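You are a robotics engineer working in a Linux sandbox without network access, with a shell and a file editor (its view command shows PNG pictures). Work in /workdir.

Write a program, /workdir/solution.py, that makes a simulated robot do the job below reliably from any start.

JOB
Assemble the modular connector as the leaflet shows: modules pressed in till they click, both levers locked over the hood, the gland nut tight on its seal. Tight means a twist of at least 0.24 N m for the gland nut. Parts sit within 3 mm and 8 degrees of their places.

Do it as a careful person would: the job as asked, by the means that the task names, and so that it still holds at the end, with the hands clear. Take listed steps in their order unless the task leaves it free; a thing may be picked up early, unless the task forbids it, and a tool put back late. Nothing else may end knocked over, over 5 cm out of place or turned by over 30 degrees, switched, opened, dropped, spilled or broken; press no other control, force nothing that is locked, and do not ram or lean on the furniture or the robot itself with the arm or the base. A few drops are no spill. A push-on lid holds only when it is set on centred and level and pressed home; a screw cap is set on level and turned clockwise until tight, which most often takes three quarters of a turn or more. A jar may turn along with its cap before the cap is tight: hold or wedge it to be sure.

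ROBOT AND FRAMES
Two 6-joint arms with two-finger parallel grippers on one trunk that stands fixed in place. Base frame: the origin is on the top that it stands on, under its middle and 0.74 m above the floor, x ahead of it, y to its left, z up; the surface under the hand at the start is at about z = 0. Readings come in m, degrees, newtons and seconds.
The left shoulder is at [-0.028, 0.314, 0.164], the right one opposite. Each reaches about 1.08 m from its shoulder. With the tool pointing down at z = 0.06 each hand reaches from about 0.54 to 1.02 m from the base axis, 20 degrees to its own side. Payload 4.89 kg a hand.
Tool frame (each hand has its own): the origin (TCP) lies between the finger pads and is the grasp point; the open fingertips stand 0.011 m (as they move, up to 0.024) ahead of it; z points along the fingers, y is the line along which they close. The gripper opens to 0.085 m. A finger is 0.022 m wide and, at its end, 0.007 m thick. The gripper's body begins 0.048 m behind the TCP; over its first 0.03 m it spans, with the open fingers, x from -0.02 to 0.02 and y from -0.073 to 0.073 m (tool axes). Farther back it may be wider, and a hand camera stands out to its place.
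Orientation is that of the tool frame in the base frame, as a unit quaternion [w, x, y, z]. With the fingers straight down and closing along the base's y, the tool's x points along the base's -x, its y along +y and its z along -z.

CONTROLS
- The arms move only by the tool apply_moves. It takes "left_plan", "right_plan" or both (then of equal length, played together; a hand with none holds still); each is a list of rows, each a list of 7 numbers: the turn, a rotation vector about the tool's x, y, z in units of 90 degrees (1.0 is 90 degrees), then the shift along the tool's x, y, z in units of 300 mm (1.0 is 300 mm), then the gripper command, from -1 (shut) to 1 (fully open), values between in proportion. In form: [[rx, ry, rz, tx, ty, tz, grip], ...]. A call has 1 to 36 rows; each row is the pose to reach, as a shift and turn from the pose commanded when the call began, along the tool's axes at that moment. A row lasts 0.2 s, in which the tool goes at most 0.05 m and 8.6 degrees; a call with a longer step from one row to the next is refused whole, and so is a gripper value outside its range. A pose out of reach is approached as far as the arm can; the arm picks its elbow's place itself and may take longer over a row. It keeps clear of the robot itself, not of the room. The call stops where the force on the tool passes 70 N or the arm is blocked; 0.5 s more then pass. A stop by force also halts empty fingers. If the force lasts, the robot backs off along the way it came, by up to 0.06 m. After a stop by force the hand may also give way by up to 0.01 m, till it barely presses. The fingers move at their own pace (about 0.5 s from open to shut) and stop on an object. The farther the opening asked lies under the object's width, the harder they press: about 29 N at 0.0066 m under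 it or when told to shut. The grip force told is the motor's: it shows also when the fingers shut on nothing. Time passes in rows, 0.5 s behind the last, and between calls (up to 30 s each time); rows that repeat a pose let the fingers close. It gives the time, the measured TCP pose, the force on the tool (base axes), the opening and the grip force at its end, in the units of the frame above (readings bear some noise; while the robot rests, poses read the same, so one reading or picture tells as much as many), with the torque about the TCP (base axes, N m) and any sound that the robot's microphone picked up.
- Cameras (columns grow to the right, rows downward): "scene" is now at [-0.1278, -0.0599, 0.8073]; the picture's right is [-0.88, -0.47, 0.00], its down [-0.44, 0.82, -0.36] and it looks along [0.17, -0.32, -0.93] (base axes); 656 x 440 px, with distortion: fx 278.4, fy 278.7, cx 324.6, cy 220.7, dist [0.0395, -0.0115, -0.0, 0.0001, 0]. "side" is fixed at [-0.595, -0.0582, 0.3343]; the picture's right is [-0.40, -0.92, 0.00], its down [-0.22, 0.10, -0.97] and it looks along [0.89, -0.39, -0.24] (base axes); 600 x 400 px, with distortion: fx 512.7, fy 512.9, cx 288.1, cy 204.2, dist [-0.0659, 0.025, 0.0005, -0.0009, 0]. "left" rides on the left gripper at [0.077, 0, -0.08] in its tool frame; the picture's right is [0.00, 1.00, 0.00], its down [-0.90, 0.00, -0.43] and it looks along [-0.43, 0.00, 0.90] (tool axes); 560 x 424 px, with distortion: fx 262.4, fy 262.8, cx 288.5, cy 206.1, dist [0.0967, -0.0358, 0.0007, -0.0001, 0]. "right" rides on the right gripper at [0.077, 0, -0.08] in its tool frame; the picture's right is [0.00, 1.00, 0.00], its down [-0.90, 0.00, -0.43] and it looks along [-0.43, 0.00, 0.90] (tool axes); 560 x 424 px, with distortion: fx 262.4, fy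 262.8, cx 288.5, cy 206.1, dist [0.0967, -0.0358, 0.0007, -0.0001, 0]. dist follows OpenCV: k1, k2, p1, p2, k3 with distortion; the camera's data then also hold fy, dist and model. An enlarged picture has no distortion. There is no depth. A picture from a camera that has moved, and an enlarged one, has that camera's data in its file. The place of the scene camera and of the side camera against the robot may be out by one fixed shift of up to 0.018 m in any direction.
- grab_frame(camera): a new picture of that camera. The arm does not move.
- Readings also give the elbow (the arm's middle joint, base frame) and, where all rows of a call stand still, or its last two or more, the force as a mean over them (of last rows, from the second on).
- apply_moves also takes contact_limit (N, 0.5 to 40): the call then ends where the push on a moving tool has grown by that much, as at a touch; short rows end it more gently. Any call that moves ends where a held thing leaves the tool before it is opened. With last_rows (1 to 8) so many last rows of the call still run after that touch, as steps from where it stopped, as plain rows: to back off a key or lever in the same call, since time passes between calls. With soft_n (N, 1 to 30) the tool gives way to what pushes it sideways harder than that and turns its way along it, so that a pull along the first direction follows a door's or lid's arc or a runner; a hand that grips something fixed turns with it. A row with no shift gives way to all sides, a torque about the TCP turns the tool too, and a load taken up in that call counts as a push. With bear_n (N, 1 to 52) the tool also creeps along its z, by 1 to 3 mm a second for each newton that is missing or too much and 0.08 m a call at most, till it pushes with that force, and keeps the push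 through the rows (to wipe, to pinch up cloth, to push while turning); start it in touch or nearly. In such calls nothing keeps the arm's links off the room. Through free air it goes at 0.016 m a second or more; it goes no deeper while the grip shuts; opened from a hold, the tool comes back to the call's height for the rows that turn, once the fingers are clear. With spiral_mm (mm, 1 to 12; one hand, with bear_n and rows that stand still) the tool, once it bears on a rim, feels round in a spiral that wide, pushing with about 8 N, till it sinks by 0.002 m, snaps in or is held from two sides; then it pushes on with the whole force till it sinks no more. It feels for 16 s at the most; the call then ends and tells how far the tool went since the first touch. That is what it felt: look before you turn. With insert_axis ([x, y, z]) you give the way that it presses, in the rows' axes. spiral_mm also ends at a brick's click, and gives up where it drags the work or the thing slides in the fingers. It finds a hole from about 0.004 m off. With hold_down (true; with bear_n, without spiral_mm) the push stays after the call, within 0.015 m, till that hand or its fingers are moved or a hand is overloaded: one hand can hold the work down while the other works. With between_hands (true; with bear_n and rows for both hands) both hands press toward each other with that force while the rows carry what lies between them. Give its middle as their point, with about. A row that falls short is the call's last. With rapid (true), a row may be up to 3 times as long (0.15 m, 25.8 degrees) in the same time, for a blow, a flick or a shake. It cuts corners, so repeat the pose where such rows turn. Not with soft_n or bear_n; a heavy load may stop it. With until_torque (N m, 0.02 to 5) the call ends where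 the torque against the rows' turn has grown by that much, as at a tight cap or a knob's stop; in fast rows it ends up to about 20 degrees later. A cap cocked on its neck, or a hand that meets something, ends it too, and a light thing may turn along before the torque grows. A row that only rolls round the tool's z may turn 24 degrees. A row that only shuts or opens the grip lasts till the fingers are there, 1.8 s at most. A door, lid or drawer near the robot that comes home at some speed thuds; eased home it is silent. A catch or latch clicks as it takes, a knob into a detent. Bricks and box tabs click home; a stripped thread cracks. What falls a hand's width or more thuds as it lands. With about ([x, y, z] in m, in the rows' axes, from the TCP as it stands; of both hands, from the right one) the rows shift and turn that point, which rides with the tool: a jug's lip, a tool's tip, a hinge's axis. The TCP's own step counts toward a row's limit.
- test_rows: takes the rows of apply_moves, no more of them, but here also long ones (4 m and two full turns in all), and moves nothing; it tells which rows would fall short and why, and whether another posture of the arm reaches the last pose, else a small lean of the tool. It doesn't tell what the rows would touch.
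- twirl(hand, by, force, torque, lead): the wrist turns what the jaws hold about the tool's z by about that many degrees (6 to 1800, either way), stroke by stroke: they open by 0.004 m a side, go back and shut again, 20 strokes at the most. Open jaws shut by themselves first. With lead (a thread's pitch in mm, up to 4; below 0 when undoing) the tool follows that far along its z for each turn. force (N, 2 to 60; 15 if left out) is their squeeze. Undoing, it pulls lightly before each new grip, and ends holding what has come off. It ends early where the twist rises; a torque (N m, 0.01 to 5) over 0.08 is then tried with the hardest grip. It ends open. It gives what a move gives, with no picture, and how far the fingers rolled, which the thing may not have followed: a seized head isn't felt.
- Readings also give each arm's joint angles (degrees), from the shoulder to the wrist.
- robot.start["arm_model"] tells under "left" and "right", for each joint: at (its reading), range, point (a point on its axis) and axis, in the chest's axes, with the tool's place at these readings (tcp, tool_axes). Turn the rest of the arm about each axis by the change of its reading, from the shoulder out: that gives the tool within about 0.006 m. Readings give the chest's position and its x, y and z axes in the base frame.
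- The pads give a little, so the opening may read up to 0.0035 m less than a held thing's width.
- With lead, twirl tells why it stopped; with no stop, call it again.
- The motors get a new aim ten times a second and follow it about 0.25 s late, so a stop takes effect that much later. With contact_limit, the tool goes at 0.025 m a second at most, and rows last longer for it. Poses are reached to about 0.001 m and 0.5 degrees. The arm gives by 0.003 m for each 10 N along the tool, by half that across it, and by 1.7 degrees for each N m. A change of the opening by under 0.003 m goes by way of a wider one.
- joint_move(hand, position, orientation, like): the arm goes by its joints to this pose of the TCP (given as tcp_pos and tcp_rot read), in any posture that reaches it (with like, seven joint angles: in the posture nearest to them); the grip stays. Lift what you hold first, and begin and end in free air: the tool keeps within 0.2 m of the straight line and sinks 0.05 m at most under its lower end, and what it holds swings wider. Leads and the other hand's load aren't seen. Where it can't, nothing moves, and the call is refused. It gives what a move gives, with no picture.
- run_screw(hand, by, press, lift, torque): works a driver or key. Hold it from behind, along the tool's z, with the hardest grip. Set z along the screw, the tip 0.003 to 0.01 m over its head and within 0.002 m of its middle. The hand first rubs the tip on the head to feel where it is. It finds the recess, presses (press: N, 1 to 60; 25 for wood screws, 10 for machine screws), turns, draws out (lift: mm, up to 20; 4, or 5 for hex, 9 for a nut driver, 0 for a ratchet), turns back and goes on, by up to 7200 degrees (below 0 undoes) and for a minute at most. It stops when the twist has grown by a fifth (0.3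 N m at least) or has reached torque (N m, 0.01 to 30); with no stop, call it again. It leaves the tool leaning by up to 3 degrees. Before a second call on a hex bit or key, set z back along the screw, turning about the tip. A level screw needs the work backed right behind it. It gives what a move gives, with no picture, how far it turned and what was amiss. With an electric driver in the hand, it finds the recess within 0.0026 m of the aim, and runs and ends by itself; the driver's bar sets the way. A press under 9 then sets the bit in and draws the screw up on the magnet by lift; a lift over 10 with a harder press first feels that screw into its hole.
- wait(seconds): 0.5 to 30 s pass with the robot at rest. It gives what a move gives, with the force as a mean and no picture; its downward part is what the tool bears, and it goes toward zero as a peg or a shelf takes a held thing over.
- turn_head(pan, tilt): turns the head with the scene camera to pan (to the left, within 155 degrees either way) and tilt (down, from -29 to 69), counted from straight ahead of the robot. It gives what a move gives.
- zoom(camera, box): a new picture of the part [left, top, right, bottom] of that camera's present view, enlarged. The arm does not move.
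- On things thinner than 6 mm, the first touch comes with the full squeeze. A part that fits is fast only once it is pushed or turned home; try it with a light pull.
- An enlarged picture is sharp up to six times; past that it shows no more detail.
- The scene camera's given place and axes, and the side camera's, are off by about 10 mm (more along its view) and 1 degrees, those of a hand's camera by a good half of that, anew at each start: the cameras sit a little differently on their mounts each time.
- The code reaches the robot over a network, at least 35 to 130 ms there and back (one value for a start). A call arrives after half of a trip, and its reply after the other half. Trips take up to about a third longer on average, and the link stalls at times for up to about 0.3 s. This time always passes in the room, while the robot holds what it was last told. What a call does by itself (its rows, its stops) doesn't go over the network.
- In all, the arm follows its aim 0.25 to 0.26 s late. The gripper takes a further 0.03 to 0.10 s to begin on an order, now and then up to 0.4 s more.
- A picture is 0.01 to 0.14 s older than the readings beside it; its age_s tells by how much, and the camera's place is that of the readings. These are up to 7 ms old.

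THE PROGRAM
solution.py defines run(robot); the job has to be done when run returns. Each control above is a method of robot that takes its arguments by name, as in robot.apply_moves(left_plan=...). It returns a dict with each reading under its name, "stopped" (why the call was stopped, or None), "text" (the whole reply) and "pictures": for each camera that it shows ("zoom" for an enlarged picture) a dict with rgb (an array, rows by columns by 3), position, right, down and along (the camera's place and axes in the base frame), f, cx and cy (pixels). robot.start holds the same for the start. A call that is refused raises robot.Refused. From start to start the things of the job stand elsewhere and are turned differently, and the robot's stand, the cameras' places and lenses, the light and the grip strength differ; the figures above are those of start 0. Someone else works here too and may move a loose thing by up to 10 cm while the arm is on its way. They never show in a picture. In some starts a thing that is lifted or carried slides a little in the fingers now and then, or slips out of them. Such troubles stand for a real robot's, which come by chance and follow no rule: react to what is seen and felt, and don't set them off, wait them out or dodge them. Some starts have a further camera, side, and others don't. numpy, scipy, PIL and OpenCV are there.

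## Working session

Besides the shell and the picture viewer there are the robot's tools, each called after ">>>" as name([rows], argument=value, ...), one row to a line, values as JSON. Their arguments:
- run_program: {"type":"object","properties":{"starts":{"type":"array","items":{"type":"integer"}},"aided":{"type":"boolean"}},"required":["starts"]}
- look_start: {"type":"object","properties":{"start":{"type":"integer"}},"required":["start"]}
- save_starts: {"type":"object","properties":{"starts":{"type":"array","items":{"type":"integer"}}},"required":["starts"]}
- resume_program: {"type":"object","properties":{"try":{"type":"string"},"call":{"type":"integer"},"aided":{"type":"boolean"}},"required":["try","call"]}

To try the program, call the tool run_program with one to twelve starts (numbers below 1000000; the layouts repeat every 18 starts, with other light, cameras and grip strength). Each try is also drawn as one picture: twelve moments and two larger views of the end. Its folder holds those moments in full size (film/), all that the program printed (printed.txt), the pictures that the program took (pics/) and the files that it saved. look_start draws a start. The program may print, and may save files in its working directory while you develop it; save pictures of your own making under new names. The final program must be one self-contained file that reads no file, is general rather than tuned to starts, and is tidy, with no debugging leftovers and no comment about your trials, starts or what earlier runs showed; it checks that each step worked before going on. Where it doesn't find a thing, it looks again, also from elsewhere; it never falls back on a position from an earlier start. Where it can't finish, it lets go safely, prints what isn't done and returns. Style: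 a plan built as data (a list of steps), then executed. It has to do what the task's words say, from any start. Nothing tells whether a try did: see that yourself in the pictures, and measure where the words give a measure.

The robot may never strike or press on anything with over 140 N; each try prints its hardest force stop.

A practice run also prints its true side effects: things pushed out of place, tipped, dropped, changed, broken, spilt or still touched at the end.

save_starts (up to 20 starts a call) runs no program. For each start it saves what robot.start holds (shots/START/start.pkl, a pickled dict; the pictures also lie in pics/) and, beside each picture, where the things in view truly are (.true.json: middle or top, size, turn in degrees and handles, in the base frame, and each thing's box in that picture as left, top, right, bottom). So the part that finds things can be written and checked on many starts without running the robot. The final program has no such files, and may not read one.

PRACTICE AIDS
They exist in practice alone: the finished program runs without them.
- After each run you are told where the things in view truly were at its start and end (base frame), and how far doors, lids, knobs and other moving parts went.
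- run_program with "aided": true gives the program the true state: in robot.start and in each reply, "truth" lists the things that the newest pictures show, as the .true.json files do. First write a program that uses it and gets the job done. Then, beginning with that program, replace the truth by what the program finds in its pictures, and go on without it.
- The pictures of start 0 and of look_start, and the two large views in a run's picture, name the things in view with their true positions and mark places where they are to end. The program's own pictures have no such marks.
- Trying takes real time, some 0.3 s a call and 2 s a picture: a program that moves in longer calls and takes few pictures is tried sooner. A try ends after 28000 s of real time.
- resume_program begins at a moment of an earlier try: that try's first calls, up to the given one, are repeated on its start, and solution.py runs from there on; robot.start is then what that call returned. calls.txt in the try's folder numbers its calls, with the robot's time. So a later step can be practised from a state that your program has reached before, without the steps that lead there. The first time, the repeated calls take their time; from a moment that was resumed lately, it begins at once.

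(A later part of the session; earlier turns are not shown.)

```bash
cd /workdir && python3 -c "
import pickle,json,glob,os
import numpy, scipy, cv2, PIL
print(numpy.__version__, scipy.__version__, cv2.__version__, PIL.__version__)
for i in range(18):
    if not os.path.exists(f'shots/{i}/start.pkl'): continue
    s=pickle.load(open(f'shots/{i}/start.pkl','rb'))
    print('=====',i, s['left_tcp_pos'], s['right_tcp_pos'], s['head pan, tilt'], list(s['pictures']), s['chest position'], s['arm_model']['left']['point'][0], s['arm_model']['right']['point'][0], s['pictures']['scene']['position'])
    th={}
    for f in glob.glob(f'shots/{i}/pics/*.true.json'):
        for t in json.load(open(f))['things']: th[t['name']]=t
    for n,t in th.items():
        t.pop('box',None); t.pop('name'); print('  ',n,t)
"; python3 -c "import torch" ; python3 -c "import sklearn"; python3 -c "import numba"; python3 -c "import mujoco"; python3 -c "import matplotlib"; which gcc g++ cc
```

```text
2.3.5 1.16.1 4.12.0 12.3.0
===== 0 [0.4661, -0.0894, 0.3273] [0.301, -0.7742, 0.2445] [-61.7, 68.8] ['scene', 'right', 'left', 'side'] [-0.0, -0.0, 0.1638] [0.06, 0.42, 0.0] [0.06, -0.42, 0.0] [-0.1278 -0.0599  0.8073]
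   connector housing {'centre': [0.205, -0.29, 0.024], 'size': [0.19, 0.12, 0.047], 'yaw': -45.0, 'tilt': 0, 'foot_top_z': [0.0, 0.047]}
   connector hood {'centre': [0.396, -0.389, 0.037], 'size': [0.094, 0.055, 0.074], 'yaw': -142.0, 'tilt': 0, 'foot_top_z': [0.0, 0.074]}
   gland seal {'centre': [0.26, -0.583, 0.011], 'size': [0.016, 0.016, 0.021], 'yaw': -137.0, 'tilt': 0, 'foot_top_z': [0.0, 0.021]}
   grey power module {'centre': [0.175, -0.149, 0.021], 'size': [0.015, 0.03, 0.042], 'yaw': -45.0, 'tilt': 0, 'foot_top_z': [0.0, 0.042]}
   orange signal module {'centre': [0.159, -0.092, 0.021], 'size': [0.015, 0.03, 0.042], 'yaw': 76.0, 'tilt': 0, 'foot_top_z': [0.0, 0.042]}
   green data module {'centre': [-0.02, -0.081, 0.021], 'size': [0.015, 0.03, 0.042], 'yaw': -124.0, 'tilt': 0, 'foot_top_z': [0.0, 0.042]}
   blue air module {'centre': [0.028, -0.264, 0.024], 'size': [0.015, 0.03, 0.042], 'yaw': -86.0, 'tilt': 17, 'foot_top_z': [0.0, 0.049]}
   gland nut {'centre': [0.301, -0.426, 0.011], 'size': [0.03, 0.035, 0.022], 'yaw': -110.0, 'tilt': 0, 'foot_top_z': [0.0, 0.023]}
   leaflet {'centre': [0.426, -0.093, 0.133], 'size': [0.42, 0.193, 0.265], 'yaw': -37.0, 'tilt': 0, 'foot_top_z': [0.0, 0.265]}
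   right locking lever {'centre': [0.247, -0.332, 0.026], 'handles': [[0.256, -0.34, 0.025]], 'moves': 'turns', 'axis': [0.71, 0.71, 0.0], 'pivot': [0.225, -0.31, 0.024], 'now': 50.0, 'shut_open': [0.0, 50.0]}
===== 1 [0.3034, 0.7763, 0.2653] [0.5608, 0.0081, 0.3079] [40.1, 68.8] ['scene', 'right', 'left', 'side'] [0.0004, -0.0002, 0.1639] [0.06, 0.42, 0.0] [0.06, -0.42, 0.0] [-0.1081  0.0437  0.8073]
   connector housing {'centre': [0.205, 0.29, 0.024], 'size': [0.19, 0.12, 0.047], 'yaw': -135.0, 'tilt': 0, 'foot_top_z': [0.0, 0.047]}
   connector hood {'centre': [0.161, 0.088, 0.037], 'size': [0.094, 0.055, 0.074], 'yaw': -158.0, 'tilt': 0, 'foot_top_z': [0.0, 0.074]}
   gland seal {'centre': [0.087, 0.154, 0.011], 'size': [0.016, 0.016, 0.021], 'yaw': -37.0, 'tilt': 0, 'foot_top_z': [0.0, 0.021]}
   grey power module {'centre': [0.335, 0.357, 0.007], 'size': [0.015, 0.03, 0.042], 'yaw': -15.0, 'tilt': 90, 'foot_top_z': [0.0, 0.015]}
   orange signal module {'centre': [0.337, 0.285, 0.021], 'size': [0.015, 0.03, 0.042], 'yaw': 68.0, 'tilt': 0, 'foot_top_z': [0.0, 0.042]}
   green data module {'centre': [0.29, 0.376, 0.021], 'size': [0.015, 0.03, 0.042], 'yaw': -119.0, 'tilt': 0, 'foot_top_z': [0.0, 0.042]}
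   blue air module {'centre': [0.341, 0.509, 0.007], 'size': [0.015, 0.03, 0.042], 'yaw': -101.0, 'tilt': 90, 'foot_top_z': [0.0, 0.015]}
   gland nut {'centre': [0.273, 0.208, 0.011], 'size': [0.03, 0.035, 0.022], 'yaw': 63.0, 'tilt': 0, 'foot_top_z': [0.0, 0.023]}
   leaflet {'centre': [0.419, 0.061, 0.133], 'size': [0.42, 0.193, 0.265], 'yaw': -130.0, 'tilt': 0, 'foot_top_z': [0.0, 0.265]}
   module board {'centre': [0.382, 0.447, 0.009], 'size': [0.176, 0.068, 0.018], 'yaw': -164.0, 'tilt': 0, 'foot_top_z': [0.0, 0.018]}
===== 2 [0.4683, 0.5402, 0.3106] [0.4708, 0.0593, 0.2439] [29.6, 63.0] ['scene', 'right', 'left', 'side'] [-0.0001, 0.0001, 0.1639] [0.06, 0.42, 0.0] [0.06, -0.42, 0.0] [-0.092   0.0386  0.8147]
   connector housing {'centre': [0.162, 0.201, 0.024], 'size': [0.19, 0.12, 0.047], 'yaw': -90.0, 'tilt': 0, 'foot_top_z': [0.0, 0.047]}
   connector hood {'centre': [0.255, 0.001, 0.037], 'size': [0.094, 0.055, 0.074], 'yaw': -21.0, 'tilt': 0, 'foot_top_z': [0.0, 0.074]}
   gland seal {'centre': [0.044, 0.201, 0.011], 'size': [0.016, 0.016, 0.021], 'yaw': 153.0, 'tilt': 0, 'foot_top_z': [0.0, 0.021]}
   grey power module {'centre': [0.273, 0.16, 0.021], 'size': [0.015, 0.03, 0.042], 'yaw': -25.0, 'tilt': 0, 'foot_top_z': [0.0, 0.042]}
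   orange signal module {'centre': [0.342, 0.386, 0.021], 'size': [0.015, 0.03, 0.042], 'yaw': -58.0, 'tilt': 0, 'foot_top_z': [0.0, 0.042]}
   green data module {'centre': [0.271, 0.318, 0.021], 'size': [0.015, 0.03, 0.042], 'yaw': -35.0, 'tilt': 0, 'foot_top_z': [0.0, 0.042]}
   blue air module {'centre': [0.27, 0.381, 0.021], 'size': [0.015, 0.03, 0.042], 'yaw': -58.0, 'tilt': 0, 'foot_top_z': [0.0, 0.042]}
   gland nut {'centre': [0.08, 0.064, 0.011], 'size': [0.03, 0.035, 0.022], 'yaw': 134.0, 'tilt': 0, 'foot_top_z': [0.0, 0.023]}
   leaflet {'centre': [0.501, 0.29, 0.133], 'size': [0.42, 0.193, 0.265], 'yaw': -85.0, 'tilt': 0, 'foot_top_z': [0.0, 0.265]}
   right locking lever {'centre': [0.162, 0.141, 0.026], 'handles': [[0.162, 0.129, 0.025]], 'moves': 'turns', 'axis': [1.0, -0.01, 0.0], 'pivot': [0.162, 0.173, 0.024], 'now': 50.0, 'shut_open': [0.0, 50.0]}
   left locking lever {'centre': [0.163, 0.26, 0.026], 'handles': [[0.163, 0.272, 0.025]], 'moves': 'turns', 'axis': [-1.0, 0.01, 0.0], 'pivot': [0.162, 0.229, 0.024], 'now': 50.0, 'shut_open': [0.0, 50.0]}
   module board {'centre': [0.17, 0.42, 0.009], 'size': [0.176, 0.068, 0.018], 'yaw': -90.0, 'tilt': 0, 'foot_top_z': [0.0, 0.018]}
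===== 3 [0.4021, 0.4831, 0.2531] [0.4674, 0.0834, 0.3348] [50.3, 66.9] ['scene', 'right', 'left', 'side'] [-0.0, 0.0, 0.1639] [0.06, 0.42, 0.0] [0.06, -0.42, 0.0] [-0.1145  0.0547  0.8095]
   connector housing {'centre': [0.204, 0.308, 0.024], 'size': [0.19, 0.12, 0.047], 'yaw': -133.0, 'tilt': 0, 'foot_top_z': [0.0, 0.047]}
   connector hood {'centre': [0.059, 0.15, 0.037], 'size': [0.094, 0.055, 0.074], 'yaw': -47.0, 'tilt': 0, 'foot_top_z': [0.0, 0.074]}
   gland seal {'centre': [0.018, 0.243, 0.011], 'size': [0.016, 0.016, 0.021], 'yaw': -83.0, 'tilt': 0, 'foot_top_z': [0.0, 0.021]}
   grey power module {'centre': [0.541, 0.496, 0.021], 'size': [0.015, 0.03, 0.042], 'yaw': 8.0, 'tilt': 0, 'foot_top_z': [0.0, 0.042]}
   orange signal module {'centre': [0.519, 0.371, 0.021], 'size': [0.015, 0.03, 0.042], 'yaw': -78.0, 'tilt': 0, 'foot_top_z': [0.0, 0.042]}
   green data module {'centre': [0.246, 0.168, 0.021], 'size': [0.015, 0.03, 0.042], 'yaw': 32.0, 'tilt': 0, 'foot_top_z': [0.0, 0.042]}
   blue air module {'centre': [0.345, 0.285, 0.021], 'size': [0.015, 0.03, 0.042], 'yaw': -19.0, 'tilt': 0, 'foot_top_z': [0.0, 0.042]}
   gland nut {'centre': [0.188, 0.042, 0.011], 'size': [0.03, 0.035, 0.022], 'yaw': -93.0, 'tilt': 0, 'foot_top_z': [0.0, 0.023]}
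   module board {'centre': [0.346, 0.46, 0.009], 'size': [0.176, 0.068, 0.018], 'yaw': -135.0, 'tilt': 0, 'foot_top_z': [0.0, 0.018]}
   leaflet {'centre': [0.433, 0.062, 0.133], 'size': [0.42, 0.193, 0.265], 'yaw': -134.0, 'tilt': 0, 'foot_top_z': [0.0, 0.265]}
   left locking lever {'centre': [0.245, 0.351, 0.026], 'handles': [[0.253, 0.36, 0.025]], 'moves': 'turns', 'axis': [-0.73, 0.68, 0.0], 'pivot': [0.223, 0.328, 0.024], 'now': 50.0, 'shut_open': [0.0, 50.0]}
   right locking lever {'centre': [0.164, 0.264, 0.026], 'handles': [[0.155, 0.256, 0.025]], 'moves': 'turns', 'axis': [0.73, -0.68, 0.0], 'pivot': [0.185, 0.287, 0.024], 'now': 50.0, 'shut_open': [0.0, 50.0]}
===== 4 [0.4146, 0.501, 0.2923] [0.4652, 0.0924, 0.2679] [38.6, 67.0] ['scene', 'right', 'left', 'side'] [-0.0001, 0.0, 0.1639] [0.06, 0.42, 0.0] [0.06, -0.42, 0.0] [-0.1044  0.0443  0.8095]
   connector housing {'centre': [0.135, 0.238, 0.024], 'size': [0.19, 0.12, 0.047], 'yaw': -134.0, 'tilt': 0, 'foot_top_z': [0.0, 0.047]}
   connector hood {'centre': [-0.073, 0.144, 0.037], 'size': [0.094, 0.055, 0.074], 'yaw': 56.0, 'tilt': 0, 'foot_top_z': [0.0, 0.074]}
   gland seal {'centre': [0.086, 0.045, 0.011], 'size': [0.016, 0.016, 0.021], 'yaw': 120.0, 'tilt': 0, 'foot_top_z': [0.0, 0.021]}
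   grey power module {'centre': [0.217, 0.349, 0.021], 'size': [0.015, 0.03, 0.042], 'yaw': -154.0, 'tilt': 0, 'foot_top_z': [0.0, 0.042]}
   orange signal module {'centre': [0.515, 0.418, 0.021], 'size': [0.015, 0.03, 0.042], 'yaw': 127.0, 'tilt': 0, 'foot_top_z': [0.0, 0.042]}
   green data module {'centre': [0.288, 0.491, 0.021], 'size': [0.015, 0.03, 0.042], 'yaw': -158.0, 'tilt': 0, 'foot_top_z': [0.0, 0.042]}
   blue air module {'centre': [0.281, 0.292, 0.021], 'size': [0.015, 0.03, 0.042], 'yaw': -136.0, 'tilt': 0, 'foot_top_z': [0.0, 0.042]}
   gland nut {'centre': [0.21, 0.111, 0.011], 'size': [0.03, 0.035, 0.022], 'yaw': 105.0, 'tilt': 0, 'foot_top_z': [0.0, 0.023]}
   leaflet {'centre': [0.466, 0.066, 0.133], 'size': [0.42, 0.193, 0.265], 'yaw': -136.0, 'tilt': 0, 'foot_top_z': [0.0, 0.265]}
   module board {'centre': [0.311, 0.424, 0.009], 'size': [0.176, 0.068, 0.018], 'yaw': -135.0, 'tilt': 0, 'foot_top_z': [0.0, 0.018]}
   left locking lever {'centre': [0.177, 0.281, 0.026], 'handles': [[0.185, 0.289, 0.025]], 'moves': 'turns', 'axis': [-0.72, 0.69, 0.0], 'pivot': [0.155, 0.258, 0.024], 'now': 50.0, 'shut_open': [0.0, 50.0]}
===== 5 [0.4066, 0.5204, 0.3055] [0.3809, 0.0751, 0.3521] [28.4, 62.1] ['scene', 'right', 'left', 'side'] [-0.0002, -0.0001, 0.1639] [0.06, 0.42, 0.0] [0.06, -0.42, 0.0] [-0.0899  0.038   0.8159]
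   connector housing {'centre': [0.215, 0.264, 0.024], 'size': [0.19, 0.12, 0.047], 'yaw': -132.0, 'tilt': 0, 'foot_top_z': [0.0, 0.047]}
   connector hood {'centre': [0.117, 0.121, 0.037], 'size': [0.094, 0.055, 0.074], 'yaw': 28.0, 'tilt': 0, 'foot_top_z': [0.0, 0.074]}
   gland seal {'centre': [0.211, 0.097, 0.011], 'size': [0.016, 0.016, 0.021], 'yaw': -38.0, 'tilt': 0, 'foot_top_z': [0.0, 0.021]}
   grey power module {'centre': [0.537, 0.464, 0.021], 'size': [0.015, 0.03, 0.042], 'yaw': 13.0, 'tilt': 0, 'foot_top_z': [0.0, 0.042]}
   orange signal module {'centre': [0.362, 0.594, 0.007], 'size': [0.015, 0.03, 0.042], 'yaw': 0.0, 'tilt': 90, 'foot_top_z': [0.0, 0.015]}
   green data module {'centre': [0.339, 0.33, 0.021], 'size': [0.015, 0.03, 0.042], 'yaw': -142.0, 'tilt': 0, 'foot_top_z': [0.0, 0.042]}
   blue air module {'centre': [0.485, 0.582, 0.021], 'size': [0.015, 0.03, 0.042], 'yaw': 26.0, 'tilt': 0, 'foot_top_z': [0.0, 0.042]}
   gland nut {'centre': [0.039, 0.282, 0.011], 'size': [0.03, 0.035, 0.022], 'yaw': -79.0, 'tilt': 0, 'foot_top_z': [0.0, 0.023]}
   leaflet {'centre': [0.473, 0.158, 0.133], 'size': [0.42, 0.193, 0.265], 'yaw': -130.0, 'tilt': 0, 'foot_top_z': [0.0, 0.265]}
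   module board {'centre': [0.313, 0.476, 0.009], 'size': [0.176, 0.068, 0.018], 'yaw': -145.0, 'tilt': 0, 'foot_top_z': [0.0, 0.018]}
   left locking lever {'centre': [0.255, 0.308, 0.026], 'handles': [[0.263, 0.317, 0.025]], 'moves': 'turns', 'axis': [-0.75, 0.66, 0.0], 'pivot': [0.234, 0.285, 0.024], 'now': 50.0, 'shut_open': [0.0, 50.0]}
   right locking lever {'centre': [0.176, 0.219, 0.026], 'handles': [[0.168, 0.211, 0.025]], 'moves': 'turns', 'axis': [0.75, -0.66, 0.0], 'pivot': [0.197, 0.243, 0.024], 'now': 50.0, 'shut_open': [0.0, 50.0]}
===== 6 [0.5464, 0.1281, 0.336] [0.6595, -0.4186, 0.2749] [-6.7, 65.2] ['scene', 'right', 'left', 'side'] [0.0, 0.0002, 0.164] [0.06, 0.42, 0.0] [0.06, -0.42, 0.0] [-0.0862 -0.0087  0.8118]
   connector housing {'centre': [0.16, 0.05, 0.024], 'size': [0.19, 0.12, 0.047], 'yaw': 90.0, 'tilt': 0, 'foot_top_z': [0.0, 0.047]}
   connector hood {'centre': [0.086, 0.212, 0.037], 'size': [0.094, 0.055, 0.074], 'yaw': -15.0, 'tilt': 0, 'foot_top_z': [0.0, 0.074]}
   gland seal {'centre': [0.074, 0.081, 0.011], 'size': [0.016, 0.016, 0.021], 'yaw': -174.0, 'tilt': 0, 'foot_top_z': [0.0, 0.021]}
   grey power module {'centre': [0.268, 0.131, 0.021], 'size': [0.015, 0.03, 0.042], 'yaw': 130.0, 'tilt': 0, 'foot_top_z': [0.0, 0.042]}
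   orange signal module {'centre': [0.085, -0.266, 0.021], 'size': [0.015, 0.03, 0.042], 'yaw': 105.0, 'tilt': 0, 'foot_top_z': [0.0, 0.042]}
   green data module {'centre': [-0.025, -0.157, 0.021], 'size': [0.015, 0.03, 0.042], 'yaw': 144.0, 'tilt': 0, 'foot_top_z': [0.0, 0.042]}
   blue air module {'centre': [0.065, -0.061, 0.021], 'size': [0.015, 0.03, 0.042], 'yaw': -139.0, 'tilt': 0, 'foot_top_z': [0.0, 0.042]}
   gland nut {'centre': [0.222, 0.222, 0.011], 'size': [0.03, 0.035, 0.022], 'yaw': -132.0, 'tilt': 0, 'foot_top_z': [0.0, 0.023]}
===== 7 [0.3833, -0.0631, 0.3508] [0.312, -0.784, 0.3454] [-48.3, 62.0] ['scene', 'right', 'left', 'side'] [0.0001, -0.0, 0.1641] [0.06, 0.42, 0.0] [0.06, -0.42, 0.0] [-0.1068 -0.0597  0.8161]
   connector housing {'centre': [0.2, -0.313, 0.024], 'size': [0.19, 0.12, 0.047], 'yaw': -34.0, 'tilt': 0, 'foot_top_z': [0.0, 0.047]}
   connector hood {'centre': [0.22, -0.542, 0.037], 'size': [0.094, 0.055, 0.074], 'yaw': 132.0, 'tilt': 0, 'foot_top_z': [0.0, 0.074]}
   gland seal {'centre': [0.214, -0.147, 0.011], 'size': [0.016, 0.016, 0.021], 'yaw': -131.0, 'tilt': 0, 'foot_top_z': [0.0, 0.021]}
   grey power module {'centre': [-0.155, -0.239, 0.021], 'size': [0.015, 0.03, 0.042], 'yaw': 106.0, 'tilt': 0, 'foot_top_z': [0.0, 0.042]}
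   orange signal module {'centre': [0.231, -0.188, 0.021], 'size': [0.015, 0.03, 0.042], 'yaw': 93.0, 'tilt': 0, 'foot_top_z': [0.0, 0.042]}
   green data module {'centre': [0.15, -0.111, 0.021], 'size': [0.015, 0.03, 0.042], 'yaw': -35.0, 'tilt': 0, 'foot_top_z': [0.0, 0.042]}
   blue air module {'centre': [0.045, -0.263, 0.021], 'size': [0.015, 0.03, 0.042], 'yaw': 17.0, 'tilt': 0, 'foot_top_z': [0.0, 0.042]}
   gland nut {'centre': [0.357, -0.357, 0.011], 'size': [0.03, 0.035, 0.022], 'yaw': 33.0, 'tilt': 0, 'foot_top_z': [0.0, 0.023]}
   leaflet {'centre': [0.428, -0.17, 0.133], 'size': [0.42, 0.193, 0.265], 'yaw': -42.0, 'tilt': 0, 'foot_top_z': [0.0, 0.265]}
===== 8 [0.6193, 0.2669, 0.2941] [0.5739, -0.2106, 0.3142] [0.5, 65.0] ['scene', 'right', 'left', 'side'] [0.0001, 0.0001, 0.164] [0.06, 0.42, 0.0] [0.06, -0.42, 0.0] [-8.54e-02  7.00e-04  8.12e-01]
   connector housing {'centre': [0.183, 0.045, 0.024], 'size': [0.19, 0.12, 0.047], 'yaw': 99.0, 'tilt': 0, 'foot_top_z': [0.0, 0.047]}
   connector hood {'centre': [0.034, 0.1, 0.037], 'size': [0.094, 0.055, 0.074], 'yaw': -18.0, 'tilt': 0, 'foot_top_z': [0.0, 0.074]}
   gland seal {'centre': [0.105, 0.183, 0.011], 'size': [0.016, 0.016, 0.021], 'yaw': 37.0, 'tilt': 0, 'foot_top_z': [0.0, 0.021]}
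   grey power module {'centre': [0.353, -0.053, 0.021], 'size': [0.015, 0.03, 0.042], 'yaw': -133.0, 'tilt': 0, 'foot_top_z': [0.0, 0.042]}
   orange signal module {'centre': [0.366, -0.164, 0.021], 'size': [0.015, 0.03, 0.042], 'yaw': 56.0, 'tilt': 0, 'foot_top_z': [0.0, 0.042]}
   green data module {'centre': [0.252, -0.287, 0.021], 'size': [0.015, 0.03, 0.042], 'yaw': 89.0, 'tilt': 0, 'foot_top_z': [0.0, 0.042]}
   blue air module {'centre': [0.336, 0.003, 0.021], 'size': [0.015, 0.03, 0.042], 'yaw': 167.0, 'tilt': 0, 'foot_top_z': [0.0, 0.042]}
   gland nut {'centre': [0.38, 0.243, 0.011], 'size': [0.03, 0.035, 0.022], 'yaw': -173.0, 'tilt': 0, 'foot_top_z': [0.0, 0.023]}
===== 9 [0.4743, -0.0234, 0.2978] [0.3104, -0.7825, 0.3498] [-53.0, 63.4] ['scene', 'right', 'left', 'side'] [-0.0001, 0.0001, 0.164] [0.06, 0.42, 0.0] [0.06, -0.42, 0.0] [-0.1134 -0.062   0.8142]
   connector housing {'centre': [0.231, -0.313, 0.024], 'size': [0.19, 0.12, 0.047], 'yaw': -36.0, 'tilt': 0, 'foot_top_z': [0.0, 0.047]}
   connector hood {'centre': [0.389, -0.468, 0.037], 'size': [0.094, 0.055, 0.074], 'yaw': 25.0, 'tilt': 0, 'foot_top_z': [0.0, 0.074]}
   gland seal {'centre': [0.301, -0.428, 0.011], 'size': [0.016, 0.016, 0.021], 'yaw': -150.0, 'tilt': 0, 'foot_top_z': [0.0, 0.021]}
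   grey power module {'centre': [-0.045, -0.281, 0.021], 'size': [0.015, 0.03, 0.042], 'yaw': 36.0, 'tilt': 0, 'foot_top_z': [0.0, 0.042]}
   orange signal module {'centre': [0.114, -0.111, 0.021], 'size': [0.015, 0.03, 0.042], 'yaw': 1.0, 'tilt': 0, 'foot_top_z': [0.0, 0.042]}
   green data module {'centre': [-0.053, -0.355, 0.007], 'size': [0.015, 0.03, 0.042], 'yaw': -51.0, 'tilt': 90, 'foot_top_z': [0.0, 0.015]}
   blue air module {'centre': [0.116, 0.007, 0.021], 'size': [0.015, 0.03, 0.042], 'yaw': -31.0, 'tilt': 0, 'foot_top_z': [0.0, 0.042]}
   gland nut {'centre': [0.157, -0.523, 0.011], 'size': [0.03, 0.035, 0.022], 'yaw': -15.0, 'tilt': 0, 'foot_top_z': [0.0, 0.023]}
   leaflet {'centre': [0.355, -0.117, 0.133], 'size': [0.42, 0.193, 0.265], 'yaw': -43.0, 'tilt': 0, 'foot_top_z': [0.0, 0.265]}
===== 10 [0.2989, 0.7728, 0.3199] [0.4745, 0.0115, 0.2998] [57.1, 55.7] ['scene', 'right', 'left', 'side'] [-0.0001, -0.0001, 0.164] [0.06, 0.42, 0.0] [0.06, -0.42, 0.0] [-0.1111  0.0757  0.8255]
   connector housing {'centre': [0.199, 0.314, 0.024], 'size': [0.19, 0.12, 0.047], 'yaw': -129.0, 'tilt': 0, 'foot_top_z': [0.0, 0.047]}
   connector hood {'centre': [0.228, 0.168, 0.037], 'size': [0.094, 0.055, 0.074], 'yaw': -150.0, 'tilt': 0, 'foot_top_z': [0.0, 0.074]}
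   gland seal {'centre': [0.202, 0.022, 0.011], 'size': [0.016, 0.016, 0.021], 'yaw': -53.0, 'tilt': 0, 'foot_top_z': [0.0, 0.021]}
   grey power module {'centre': [0.26, 0.475, 0.021], 'size': [0.015, 0.03, 0.042], 'yaw': -147.0, 'tilt': 0, 'foot_top_z': [0.0, 0.042]}
   orange signal module {'centre': [0.471, 0.468, 0.021], 'size': [0.015, 0.03, 0.042], 'yaw': 12.0, 'tilt': 0, 'foot_top_z': [0.0, 0.042]}
   green data module {'centre': [0.565, 0.464, 0.021], 'size': [0.015, 0.03, 0.042], 'yaw': 118.0, 'tilt': 0, 'foot_top_z': [0.0, 0.042]}
   blue air module {'centre': [0.388, 0.232, 0.021], 'size': [0.015, 0.03, 0.042], 'yaw': 13.0, 'tilt': 0, 'foot_top_z': [0.0, 0.042]}
   gland nut {'centre': [-0.035, 0.249, 0.011], 'size': [0.03, 0.035, 0.022], 'yaw': 173.0, 'tilt': 0, 'foot_top_z': [0.0, 0.023]}
   leaflet {'centre': [0.4, 0.03, 0.133], 'size': [0.42, 0.193, 0.265], 'yaw': -136.0, 'tilt': 0, 'foot_top_z': [0.0, 0.265]}
   module board {'centre': [0.346, 0.46, 0.009], 'size': [0.176, 0.068, 0.018], 'yaw': -135.0, 'tilt': 0, 'foot_top_z': [0.0, 0.018]}
===== 11 [0.2887, 0.7653, 0.3034] [0.4743, 0.0139, 0.2702] [33.1, 65.3] ['scene', 'right', 'left', 'side'] [-0.0, -0.0, 0.1639] [0.06, 0.42, 0.0] [0.06, -0.42, 0.0] [-0.0977  0.0405  0.8117]
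   connector housing {'centre': [0.205, 0.29, 0.024], 'size': [0.19, 0.12, 0.047], 'yaw': -135.0, 'tilt': 0, 'foot_top_z': [0.0, 0.047]}
   connector hood {'centre': [0.123, 0.089, 0.037], 'size': [0.094, 0.055, 0.074], 'yaw': -134.0, 'tilt': 0, 'foot_top_z': [0.0, 0.074]}
   gland seal {'centre': [0.354, 0.309, 0.011], 'size': [0.016, 0.016, 0.021], 'yaw': 5.0, 'tilt': 0, 'foot_top_z': [0.0, 0.021]}
   grey power module {'centre': [0.345, 0.61, 0.021], 'size': [0.015, 0.03, 0.042], 'yaw': -92.0, 'tilt': 0, 'foot_top_z': [0.0, 0.042]}
   orange signal module {'centre': [0.437, 0.421, 0.007], 'size': [0.015, 0.03, 0.042], 'yaw': -47.0, 'tilt': 90, 'foot_top_z': [0.0, 0.015]}
   green data module {'centre': [0.069, 0.297, 0.007], 'size': [0.015, 0.03, 0.042], 'yaw': -115.0, 'tilt': 90, 'foot_top_z': [0.0, 0.015]}
   blue air module {'centre': [0.231, 0.446, 0.021], 'size': [0.015, 0.03, 0.042], 'yaw': 3.0, 'tilt': 0, 'foot_top_z': [0.0, 0.042]}
   gland nut {'centre': [0.247, 0.196, 0.011], 'size': [0.03, 0.035, 0.022], 'yaw': 136.0, 'tilt': 0, 'foot_top_z': [0.0, 0.023]}
   leaflet {'centre': [0.42, 0.038, 0.133], 'size': [0.42, 0.193, 0.265], 'yaw': -144.0, 'tilt': 0, 'foot_top_z': [0.0, 0.265]}
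   module board {'centre': [0.361, 0.445, 0.009], 'size': [0.176, 0.068, 0.018], 'yaw': -142.0, 'tilt': 0, 'foot_top_z': [0.0, 0.018]}
===== 12 [0.5048, 0.2449, 0.341] [0.6059, -0.2594, 0.3189] [18.1, 70.1] ['scene', 'right', 'left', 'side'] [-0.0001, 0.0002, 0.1642] [0.06, 0.42, 0.0] [0.06, -0.42, 0.0] [-0.0978  0.0203  0.8058]
   connector housing {'centre': [0.159, 0.055, 0.024], 'size': [0.19, 0.12, 0.047], 'yaw': 93.0, 'tilt': 0, 'foot_top_z': [0.0, 0.047]}
   connector hood {'centre': [0.024, 0.23, 0.037], 'size': [0.094, 0.055, 0.074], 'yaw': -82.0, 'tilt': 0, 'foot_top_z': [0.0, 0.074]}
   gland seal {'centre': [0.283, 0.169, 0.011], 'size': [0.016, 0.016, 0.021], 'yaw': -109.0, 'tilt': 0, 'foot_top_z': [0.0, 0.021]}
   grey power module {'centre': [0.07, -0.092, 0.021], 'size': [0.015, 0.03, 0.042], 'yaw': 45.0, 'tilt': 0, 'foot_top_z': [0.0, 0.042]}
   orange signal module {'centre': [0.267, -0.165, 0.007], 'size': [0.015, 0.03, 0.042], 'yaw': -166.0, 'tilt': 90, 'foot_top_z': [0.0, 0.015]}
   green data module {'centre': [0.366, -0.025, 0.021], 'size': [0.015, 0.03, 0.042], 'yaw': -33.0, 'tilt': 0, 'foot_top_z': [0.0, 0.042]}
   blue air module {'centre': [0.179, -0.131, 0.029], 'size': [0.015, 0.03, 0.042], 'yaw': 116.0, 'tilt': 0, 'foot_top_z': [0.008, 0.05]}
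   gland nut {'centre': [0.27, -0.009, 0.011], 'size': [0.03, 0.035, 0.022], 'yaw': 17.0, 'tilt': 0, 'foot_top_z': [0.0, 0.023]}
===== 14 [0.4165, 0.4989, 0.3218] [0.3876, 0.0276, 0.3226] [13.6, 63.8] ['scene', 'right', 'left', 'side'] [0.0, -0.0001, 0.1642] [0.06, 0.42, 0.0] [0.06, -0.42, 0.0] [-0.0854  0.0181  0.8136]
   connector housing {'centre': [0.195, 0.192, 0.024], 'size': [0.19, 0.12, 0.047], 'yaw': -90.0, 'tilt': 0, 'foot_top_z': [0.0, 0.047]}
   connector hood {'centre': [0.163, -0.12, 0.037], 'size': [0.094, 0.055, 0.074], 'yaw': 122.0, 'tilt': 0, 'foot_top_z': [0.0, 0.074]}
   gland seal {'centre': [0.078, 0.155, 0.011], 'size': [0.016, 0.016, 0.021], 'yaw': -123.0, 'tilt': 0, 'foot_top_z': [0.0, 0.021]}
   grey power module {'centre': [0.229, 0.426, 0.021], 'size': [0.015, 0.03, 0.042], 'yaw': 145.0, 'tilt': 0, 'foot_top_z': [0.0, 0.042]}
   orange signal module {'centre': [0.275, 0.515, 0.021], 'size': [0.015, 0.03, 0.042], 'yaw': 108.0, 'tilt': 0, 'foot_top_z': [0.0, 0.042]}
   green data module {'centre': [0.291, 0.209, 0.021], 'size': [0.015, 0.03, 0.042], 'yaw': -13.0, 'tilt': 0, 'foot_top_z': [0.0, 0.042]}
   blue air module {'centre': [0.093, 0.272, 0.021], 'size': [0.015, 0.03, 0.042], 'yaw': -6.0, 'tilt': 0, 'foot_top_z': [0.0, 0.042]}
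   gland nut {'centre': [0.01, 0.093, 0.011], 'size': [0.03, 0.035, 0.022], 'yaw': 28.0, 'tilt': 0, 'foot_top_z': [0.0, 0.023]}
   leaflet {'centre': [0.469, 0.321, 0.133], 'size': [0.42, 0.193, 0.265], 'yaw': -77.0, 'tilt': 0, 'foot_top_z': [0.0, 0.265]}
   right locking lever {'centre': [0.195, 0.133, 0.026], 'handles': [[0.195, 0.121, 0.025]], 'moves': 'turns', 'axis': [1.0, 0.0, 0.0], 'pivot': [0.195, 0.164, 0.024], 'now': 50.0, 'shut_open': [0.0, 50.0]}
   module board {'centre': [0.17, 0.42, 0.009], 'size': [0.176, 0.068, 0.018], 'yaw': -90.0, 'tilt': 0, 'foot_top_z': [0.0, 0.018]}
   left locking lever {'centre': [0.195, 0.252, 0.026], 'handles': [[0.195, 0.264, 0.025]], 'moves': 'turns', 'axis': [-1.0, 0.0, 0.0], 'pivot': [0.195, 0.22, 0.024], 'now': 50.0, 'shut_open': [0.0, 50.0]}
===== 15 [0.3656, 0.5357, 0.2489] [0.4744, 0.0175, 0.2642] [9.6, 63.4] ['scene', 'right', 'left', 'side'] [0.0, 0.0001, 0.1639] [0.06, 0.42, 0.0] [0.06, -0.42, 0.0] [-0.0836  0.0129  0.8141]
   connector housing {'centre': [0.114, 0.188, 0.024], 'size': [0.19, 0.12, 0.047], 'yaw': 94.0, 'tilt': 0, 'foot_top_z': [0.0, 0.047]}
   connector hood {'centre': [0.249, 0.31, 0.037], 'size': [0.094, 0.055, 0.074], 'yaw': -7.0, 'tilt': 0, 'foot_top_z': [0.0, 0.074]}
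   gland seal {'centre': [0.237, 0.219, 0.011], 'size': [0.016, 0.016, 0.021], 'yaw': 78.0, 'tilt': 0, 'foot_top_z': [0.0, 0.021]}
   grey power module {'centre': [0.253, 0.145, 0.021], 'size': [0.015, 0.03, 0.042], 'yaw': -83.0, 'tilt': 0, 'foot_top_z': [0.0, 0.042]}
   orange signal module {'centre': [0.19, -0.154, 0.021], 'size': [0.015, 0.03, 0.042], 'yaw': -179.0, 'tilt': 0, 'foot_top_z': [0.0, 0.042]}
   green data module {'centre': [-0.014, 0.117, 0.021], 'size': [0.015, 0.03, 0.042], 'yaw': 122.0, 'tilt': 0, 'foot_top_z': [0.0, 0.042]}
   blue air module {'centre': [0.283, 0.086, 0.007], 'size': [0.015, 0.03, 0.042], 'yaw': -11.0, 'tilt': 90, 'foot_top_z': [0.0, 0.015]}
   gland nut {'centre': [-0.057, 0.214, 0.011], 'size': [0.03, 0.035, 0.022], 'yaw': 55.0, 'tilt': 0, 'foot_top_z': [0.0, 0.023]}
   module board {'centre': [0.258, -0.025, 0.009], 'size': [0.176, 0.068, 0.018], 'yaw': 85.0, 'tilt': 0, 'foot_top_z': [0.0, 0.018]}
   left locking lever {'centre': [0.119, 0.129, 0.026], 'handles': [[0.12, 0.117, 0.025]], 'moves': 'turns', 'axis': [1.0, 0.07, 0.0], 'pivot': [0.116, 0.161, 0.024], 'now': 50.0, 'shut_open': [0.0, 50.0]}
   right locking lever {'centre': [0.11, 0.248, 0.026], 'handles': [[0.109, 0.26, 0.025]], 'moves': 'turns', 'axis': [-1.0, -0.07, 0.0], 'pivot': [0.112, 0.216, 0.024], 'now': 50.0, 'shut_open': [0.0, 50.0]}
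===== 16 [0.311, 0.7833, 0.2543] [0.5605, 0.0247, 0.2651] [29.2, 66.7] ['scene', 'right', 'left', 'side'] [0.0001, -0.0002, 0.1639] [0.06, 0.42, 0.0] [0.06, -0.42, 0.0] [-0.0974  0.0351  0.8098]
   connector housing {'centre': [0.101, 0.204, 0.024], 'size': [0.19, 0.12, 0.047], 'yaw': -133.0, 'tilt': 0, 'foot_top_z': [0.0, 0.047]}
   connector hood {'centre': [0.268, 0.195, 0.037], 'size': [0.094, 0.055, 0.074], 'yaw': -125.0, 'tilt': 0, 'foot_top_z': [0.0, 0.074]}
   grey power module {'centre': [0.161, 0.534, 0.021], 'size': [0.015, 0.03, 0.042], 'yaw': -68.0, 'tilt': 0, 'foot_top_z': [0.0, 0.042]}
   orange signal module {'centre': [0.334, 0.325, 0.021], 'size': [0.015, 0.03, 0.042], 'yaw': 43.0, 'tilt': 0, 'foot_top_z': [0.0, 0.042]}
   green data module {'centre': [0.195, 0.296, 0.021], 'size': [0.015, 0.03, 0.042], 'yaw': -144.0, 'tilt': 0, 'foot_top_z': [0.0, 0.042]}
   blue air module {'centre': [0.373, 0.38, 0.021], 'size': [0.015, 0.03, 0.042], 'yaw': -125.0, 'tilt': 0, 'foot_top_z': [0.0, 0.042]}
   gland nut {'centre': [-0.024, 0.286, 0.011], 'size': [0.03, 0.035, 0.022], 'yaw': 9.0, 'tilt': 0, 'foot_top_z': [0.0, 0.023]}
   leaflet {'centre': [0.364, 0.034, 0.133], 'size': [0.42, 0.193, 0.265], 'yaw': -128.0, 'tilt': 0, 'foot_top_z': [0.0, 0.265]}
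===== 17 [0.588, 0.2976, 0.3244] [0.5503, -0.1101, 0.2499] [27.8, 66.3] ['scene', 'right', 'left', 'side'] [-0.0002, -0.0001, 0.1641] [0.06, 0.42, 0.0] [0.06, -0.42, 0.0] [-0.096   0.0337  0.8103]
   connector housing {'centre': [0.164, 0.055, 0.024], 'size': [0.19, 0.12, 0.047], 'yaw': 97.0, 'tilt': 0, 'foot_top_z': [0.0, 0.047]}
   connector hood {'centre': [0.252, 0.278, 0.037], 'size': [0.094, 0.055, 0.074], 'yaw': -86.0, 'tilt': 0, 'foot_top_z': [0.0, 0.074]}
   gland seal {'centre': [0.132, 0.291, 0.011], 'size': [0.016, 0.016, 0.021], 'yaw': 40.0, 'tilt': 0, 'foot_top_z': [0.0, 0.021]}
   grey power module {'centre': [0.343, -0.103, 0.021], 'size': [0.015, 0.03, 0.042], 'yaw': 72.0, 'tilt': 0, 'foot_top_z': [0.0, 0.042]}
   orange signal module {'centre': [0.316, -0.055, 0.021], 'size': [0.015, 0.03, 0.042], 'yaw': 131.0, 'tilt': 0, 'foot_top_z': [0.0, 0.042]}
   green data module {'centre': [0.314, 0.151, 0.021], 'size': [0.015, 0.03, 0.042], 'yaw': 115.0, 'tilt': 0, 'foot_top_z': [0.0, 0.042]}
   blue air module {'centre': [0.273, -0.209, 0.021], 'size': [0.015, 0.03, 0.042], 'yaw': 88.0, 'tilt': 0, 'foot_top_z': [0.0, 0.042]}
   gland nut {'centre': [0.002, 0.144, 0.011], 'size': [0.03, 0.035, 0.022], 'yaw': -73.0, 'tilt': 0, 'foot_top_z': [0.0, 0.023]}
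   module board {'centre': [0.18, -0.17, 0.009], 'size': [0.176, 0.068, 0.018], 'yaw': 90.0, 'tilt': 0, 'foot_top_z': [0.0, 0.018]}Traceback (most recent call last):
  File "<string>", line 1, in <module>
    import torch
ModuleNotFoundError: No module named 'torch'
Traceback (most recent call last):
  File "<string>", line 1, in <module>
    import sklearn
ModuleNotFoundError: No module named 'sklearn'
Traceback (most recent call last):
  File "<string>", line 1, in <module>
    import numba
ModuleNotFoundError: No module named 'numba'
Traceback (most recent call last):
  File "<string>", line 1, in <module>
    import matplotlib
ModuleNotFoundError: No module named 'matplotlib'
which: no gcc in (/usr/local/sbin:/usr/local/bin:/usr/sbin:/usr/bin:/sbin:/bin)
which: no g++ in (/usr/local/sbin:/usr/local/bin:/usr/sbin:/usr/bin:/sbin:/bin)
which: no cc in (/usr/local/sbin:/usr/local/bin:/usr/sbin:/usr/bin:/sbin:/bin)
```

```bash
cd /workdir && mkdir -p tmp && python3 -c "
import pickle,os,numpy as np,cv2
for cam in ['scene','side']:
  ims=[]
  for i in range(18):
    if not os.path.exists(f'shots/{i}/start.pkl'): continue
    s=pickle.load(open(f'shots/{i}/start.pkl','rb'))
    if cam not in s['pictures']: continue
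    im=s['pictures'][cam]['rgb'][:,:,::-1].copy()
    print(i,cam,im.shape, s['pictures'][cam]['f'], s['pictures']['left']['rgb'].shape, s['pictures']['left']['f'])
    im=cv2.resize(im,(656,440))
    cv2.putText(im,str(i),(10,30),0,1,(0,0,255),2)
    ims.append(im)
  while len(ims)%9: ims.append(ims[0]*0)
  for k in range(len(ims)//9):
    g=np.vstack([np.hstack(ims[k*9+r*3:k*9+r*3+3]) for r in range(3)])
    cv2.imwrite(f'tmp/{cam}_{k}.jpg',g)
"
```

```text
0 scene (440, 656, 3) 278.4 (424, 560, 3) 262.4
1 scene (440, 656, 3) 266.2 (424, 560, 3) 262.4
2 scene (440, 656, 3) 334.9 (424, 560, 3) 262.4
3 scene (440, 656, 3) 285.3 (424, 560, 3) 262.4
4 scene (440, 656, 3) 294.7 (424, 560, 3) 262.4
5 scene (440, 656, 3) 316.9 (424, 560, 3) 262.4
6 scene (440, 656, 3) 321.1 (424, 560, 3) 262.4
7 scene (440, 656, 3) 284.3 (424, 560, 3) 262.4
8 scene (440, 656, 3) 256.4 (424, 560, 3) 262.4
9 scene (440, 656, 3) 253.0 (424, 560, 3) 262.4
10 scene (440, 656, 3) 264.7 (424, 560, 3) 262.4
11 scene (440, 656, 3) 317.0 (424, 560, 3) 262.4
12 scene (440, 656, 3) 332.1 (424, 560, 3) 262.4
14 scene (440, 656, 3) 256.3 (424, 560, 3) 262.4
15 scene (440, 656, 3) 301.0 (424, 560, 3) 262.4
16 scene (440, 656, 3) 276.6 (424, 560, 3) 262.4
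17 scene (440, 656, 3) 299.4 (424, 560, 3) 262.4
0 side (400, 600, 3) 512.7 (424, 560, 3) 262.4
1 side (400, 600, 3) 512.7 (424, 560, 3) 262.4
2 side (400, 600, 3) 512.7 (424, 560, 3) 262.4
3 side (400, 600, 3) 512.7 (424, 560, 3) 262.4
4 side (400, 600, 3) 512.7 (424, 560, 3) 262.4
5 side (400, 600, 3) 469.4 (424, 560, 3) 262.4
6 side (400, 600, 3) 512.7 (424, 560, 3) 262.4
7 side (400, 600, 3) 512.7 (424, 560, 3) 262.4
8 side (400, 600, 3) 512.7 (424, 560, 3) 262.4
9 side (400, 600, 3) 512.7 (424, 560, 3) 262.4
10 side (400, 600, 3) 512.7 (424, 560, 3) 262.4
11 side (400, 600, 3) 438.7 (424, 560, 3) 262.4
12 side (400, 600, 3) 512.7 (424, 560, 3) 262.4
14 side (400, 600, 3) 512.7 (424, 560, 3) 262.4
15 side (400, 600, 3) 512.7 (424, 560, 3) 262.4
16 side (400, 600, 3) 512.7 (424, 560, 3) 262.4
17 side (400, 600, 3) 512.7 (424, 560, 3) 262.4
```

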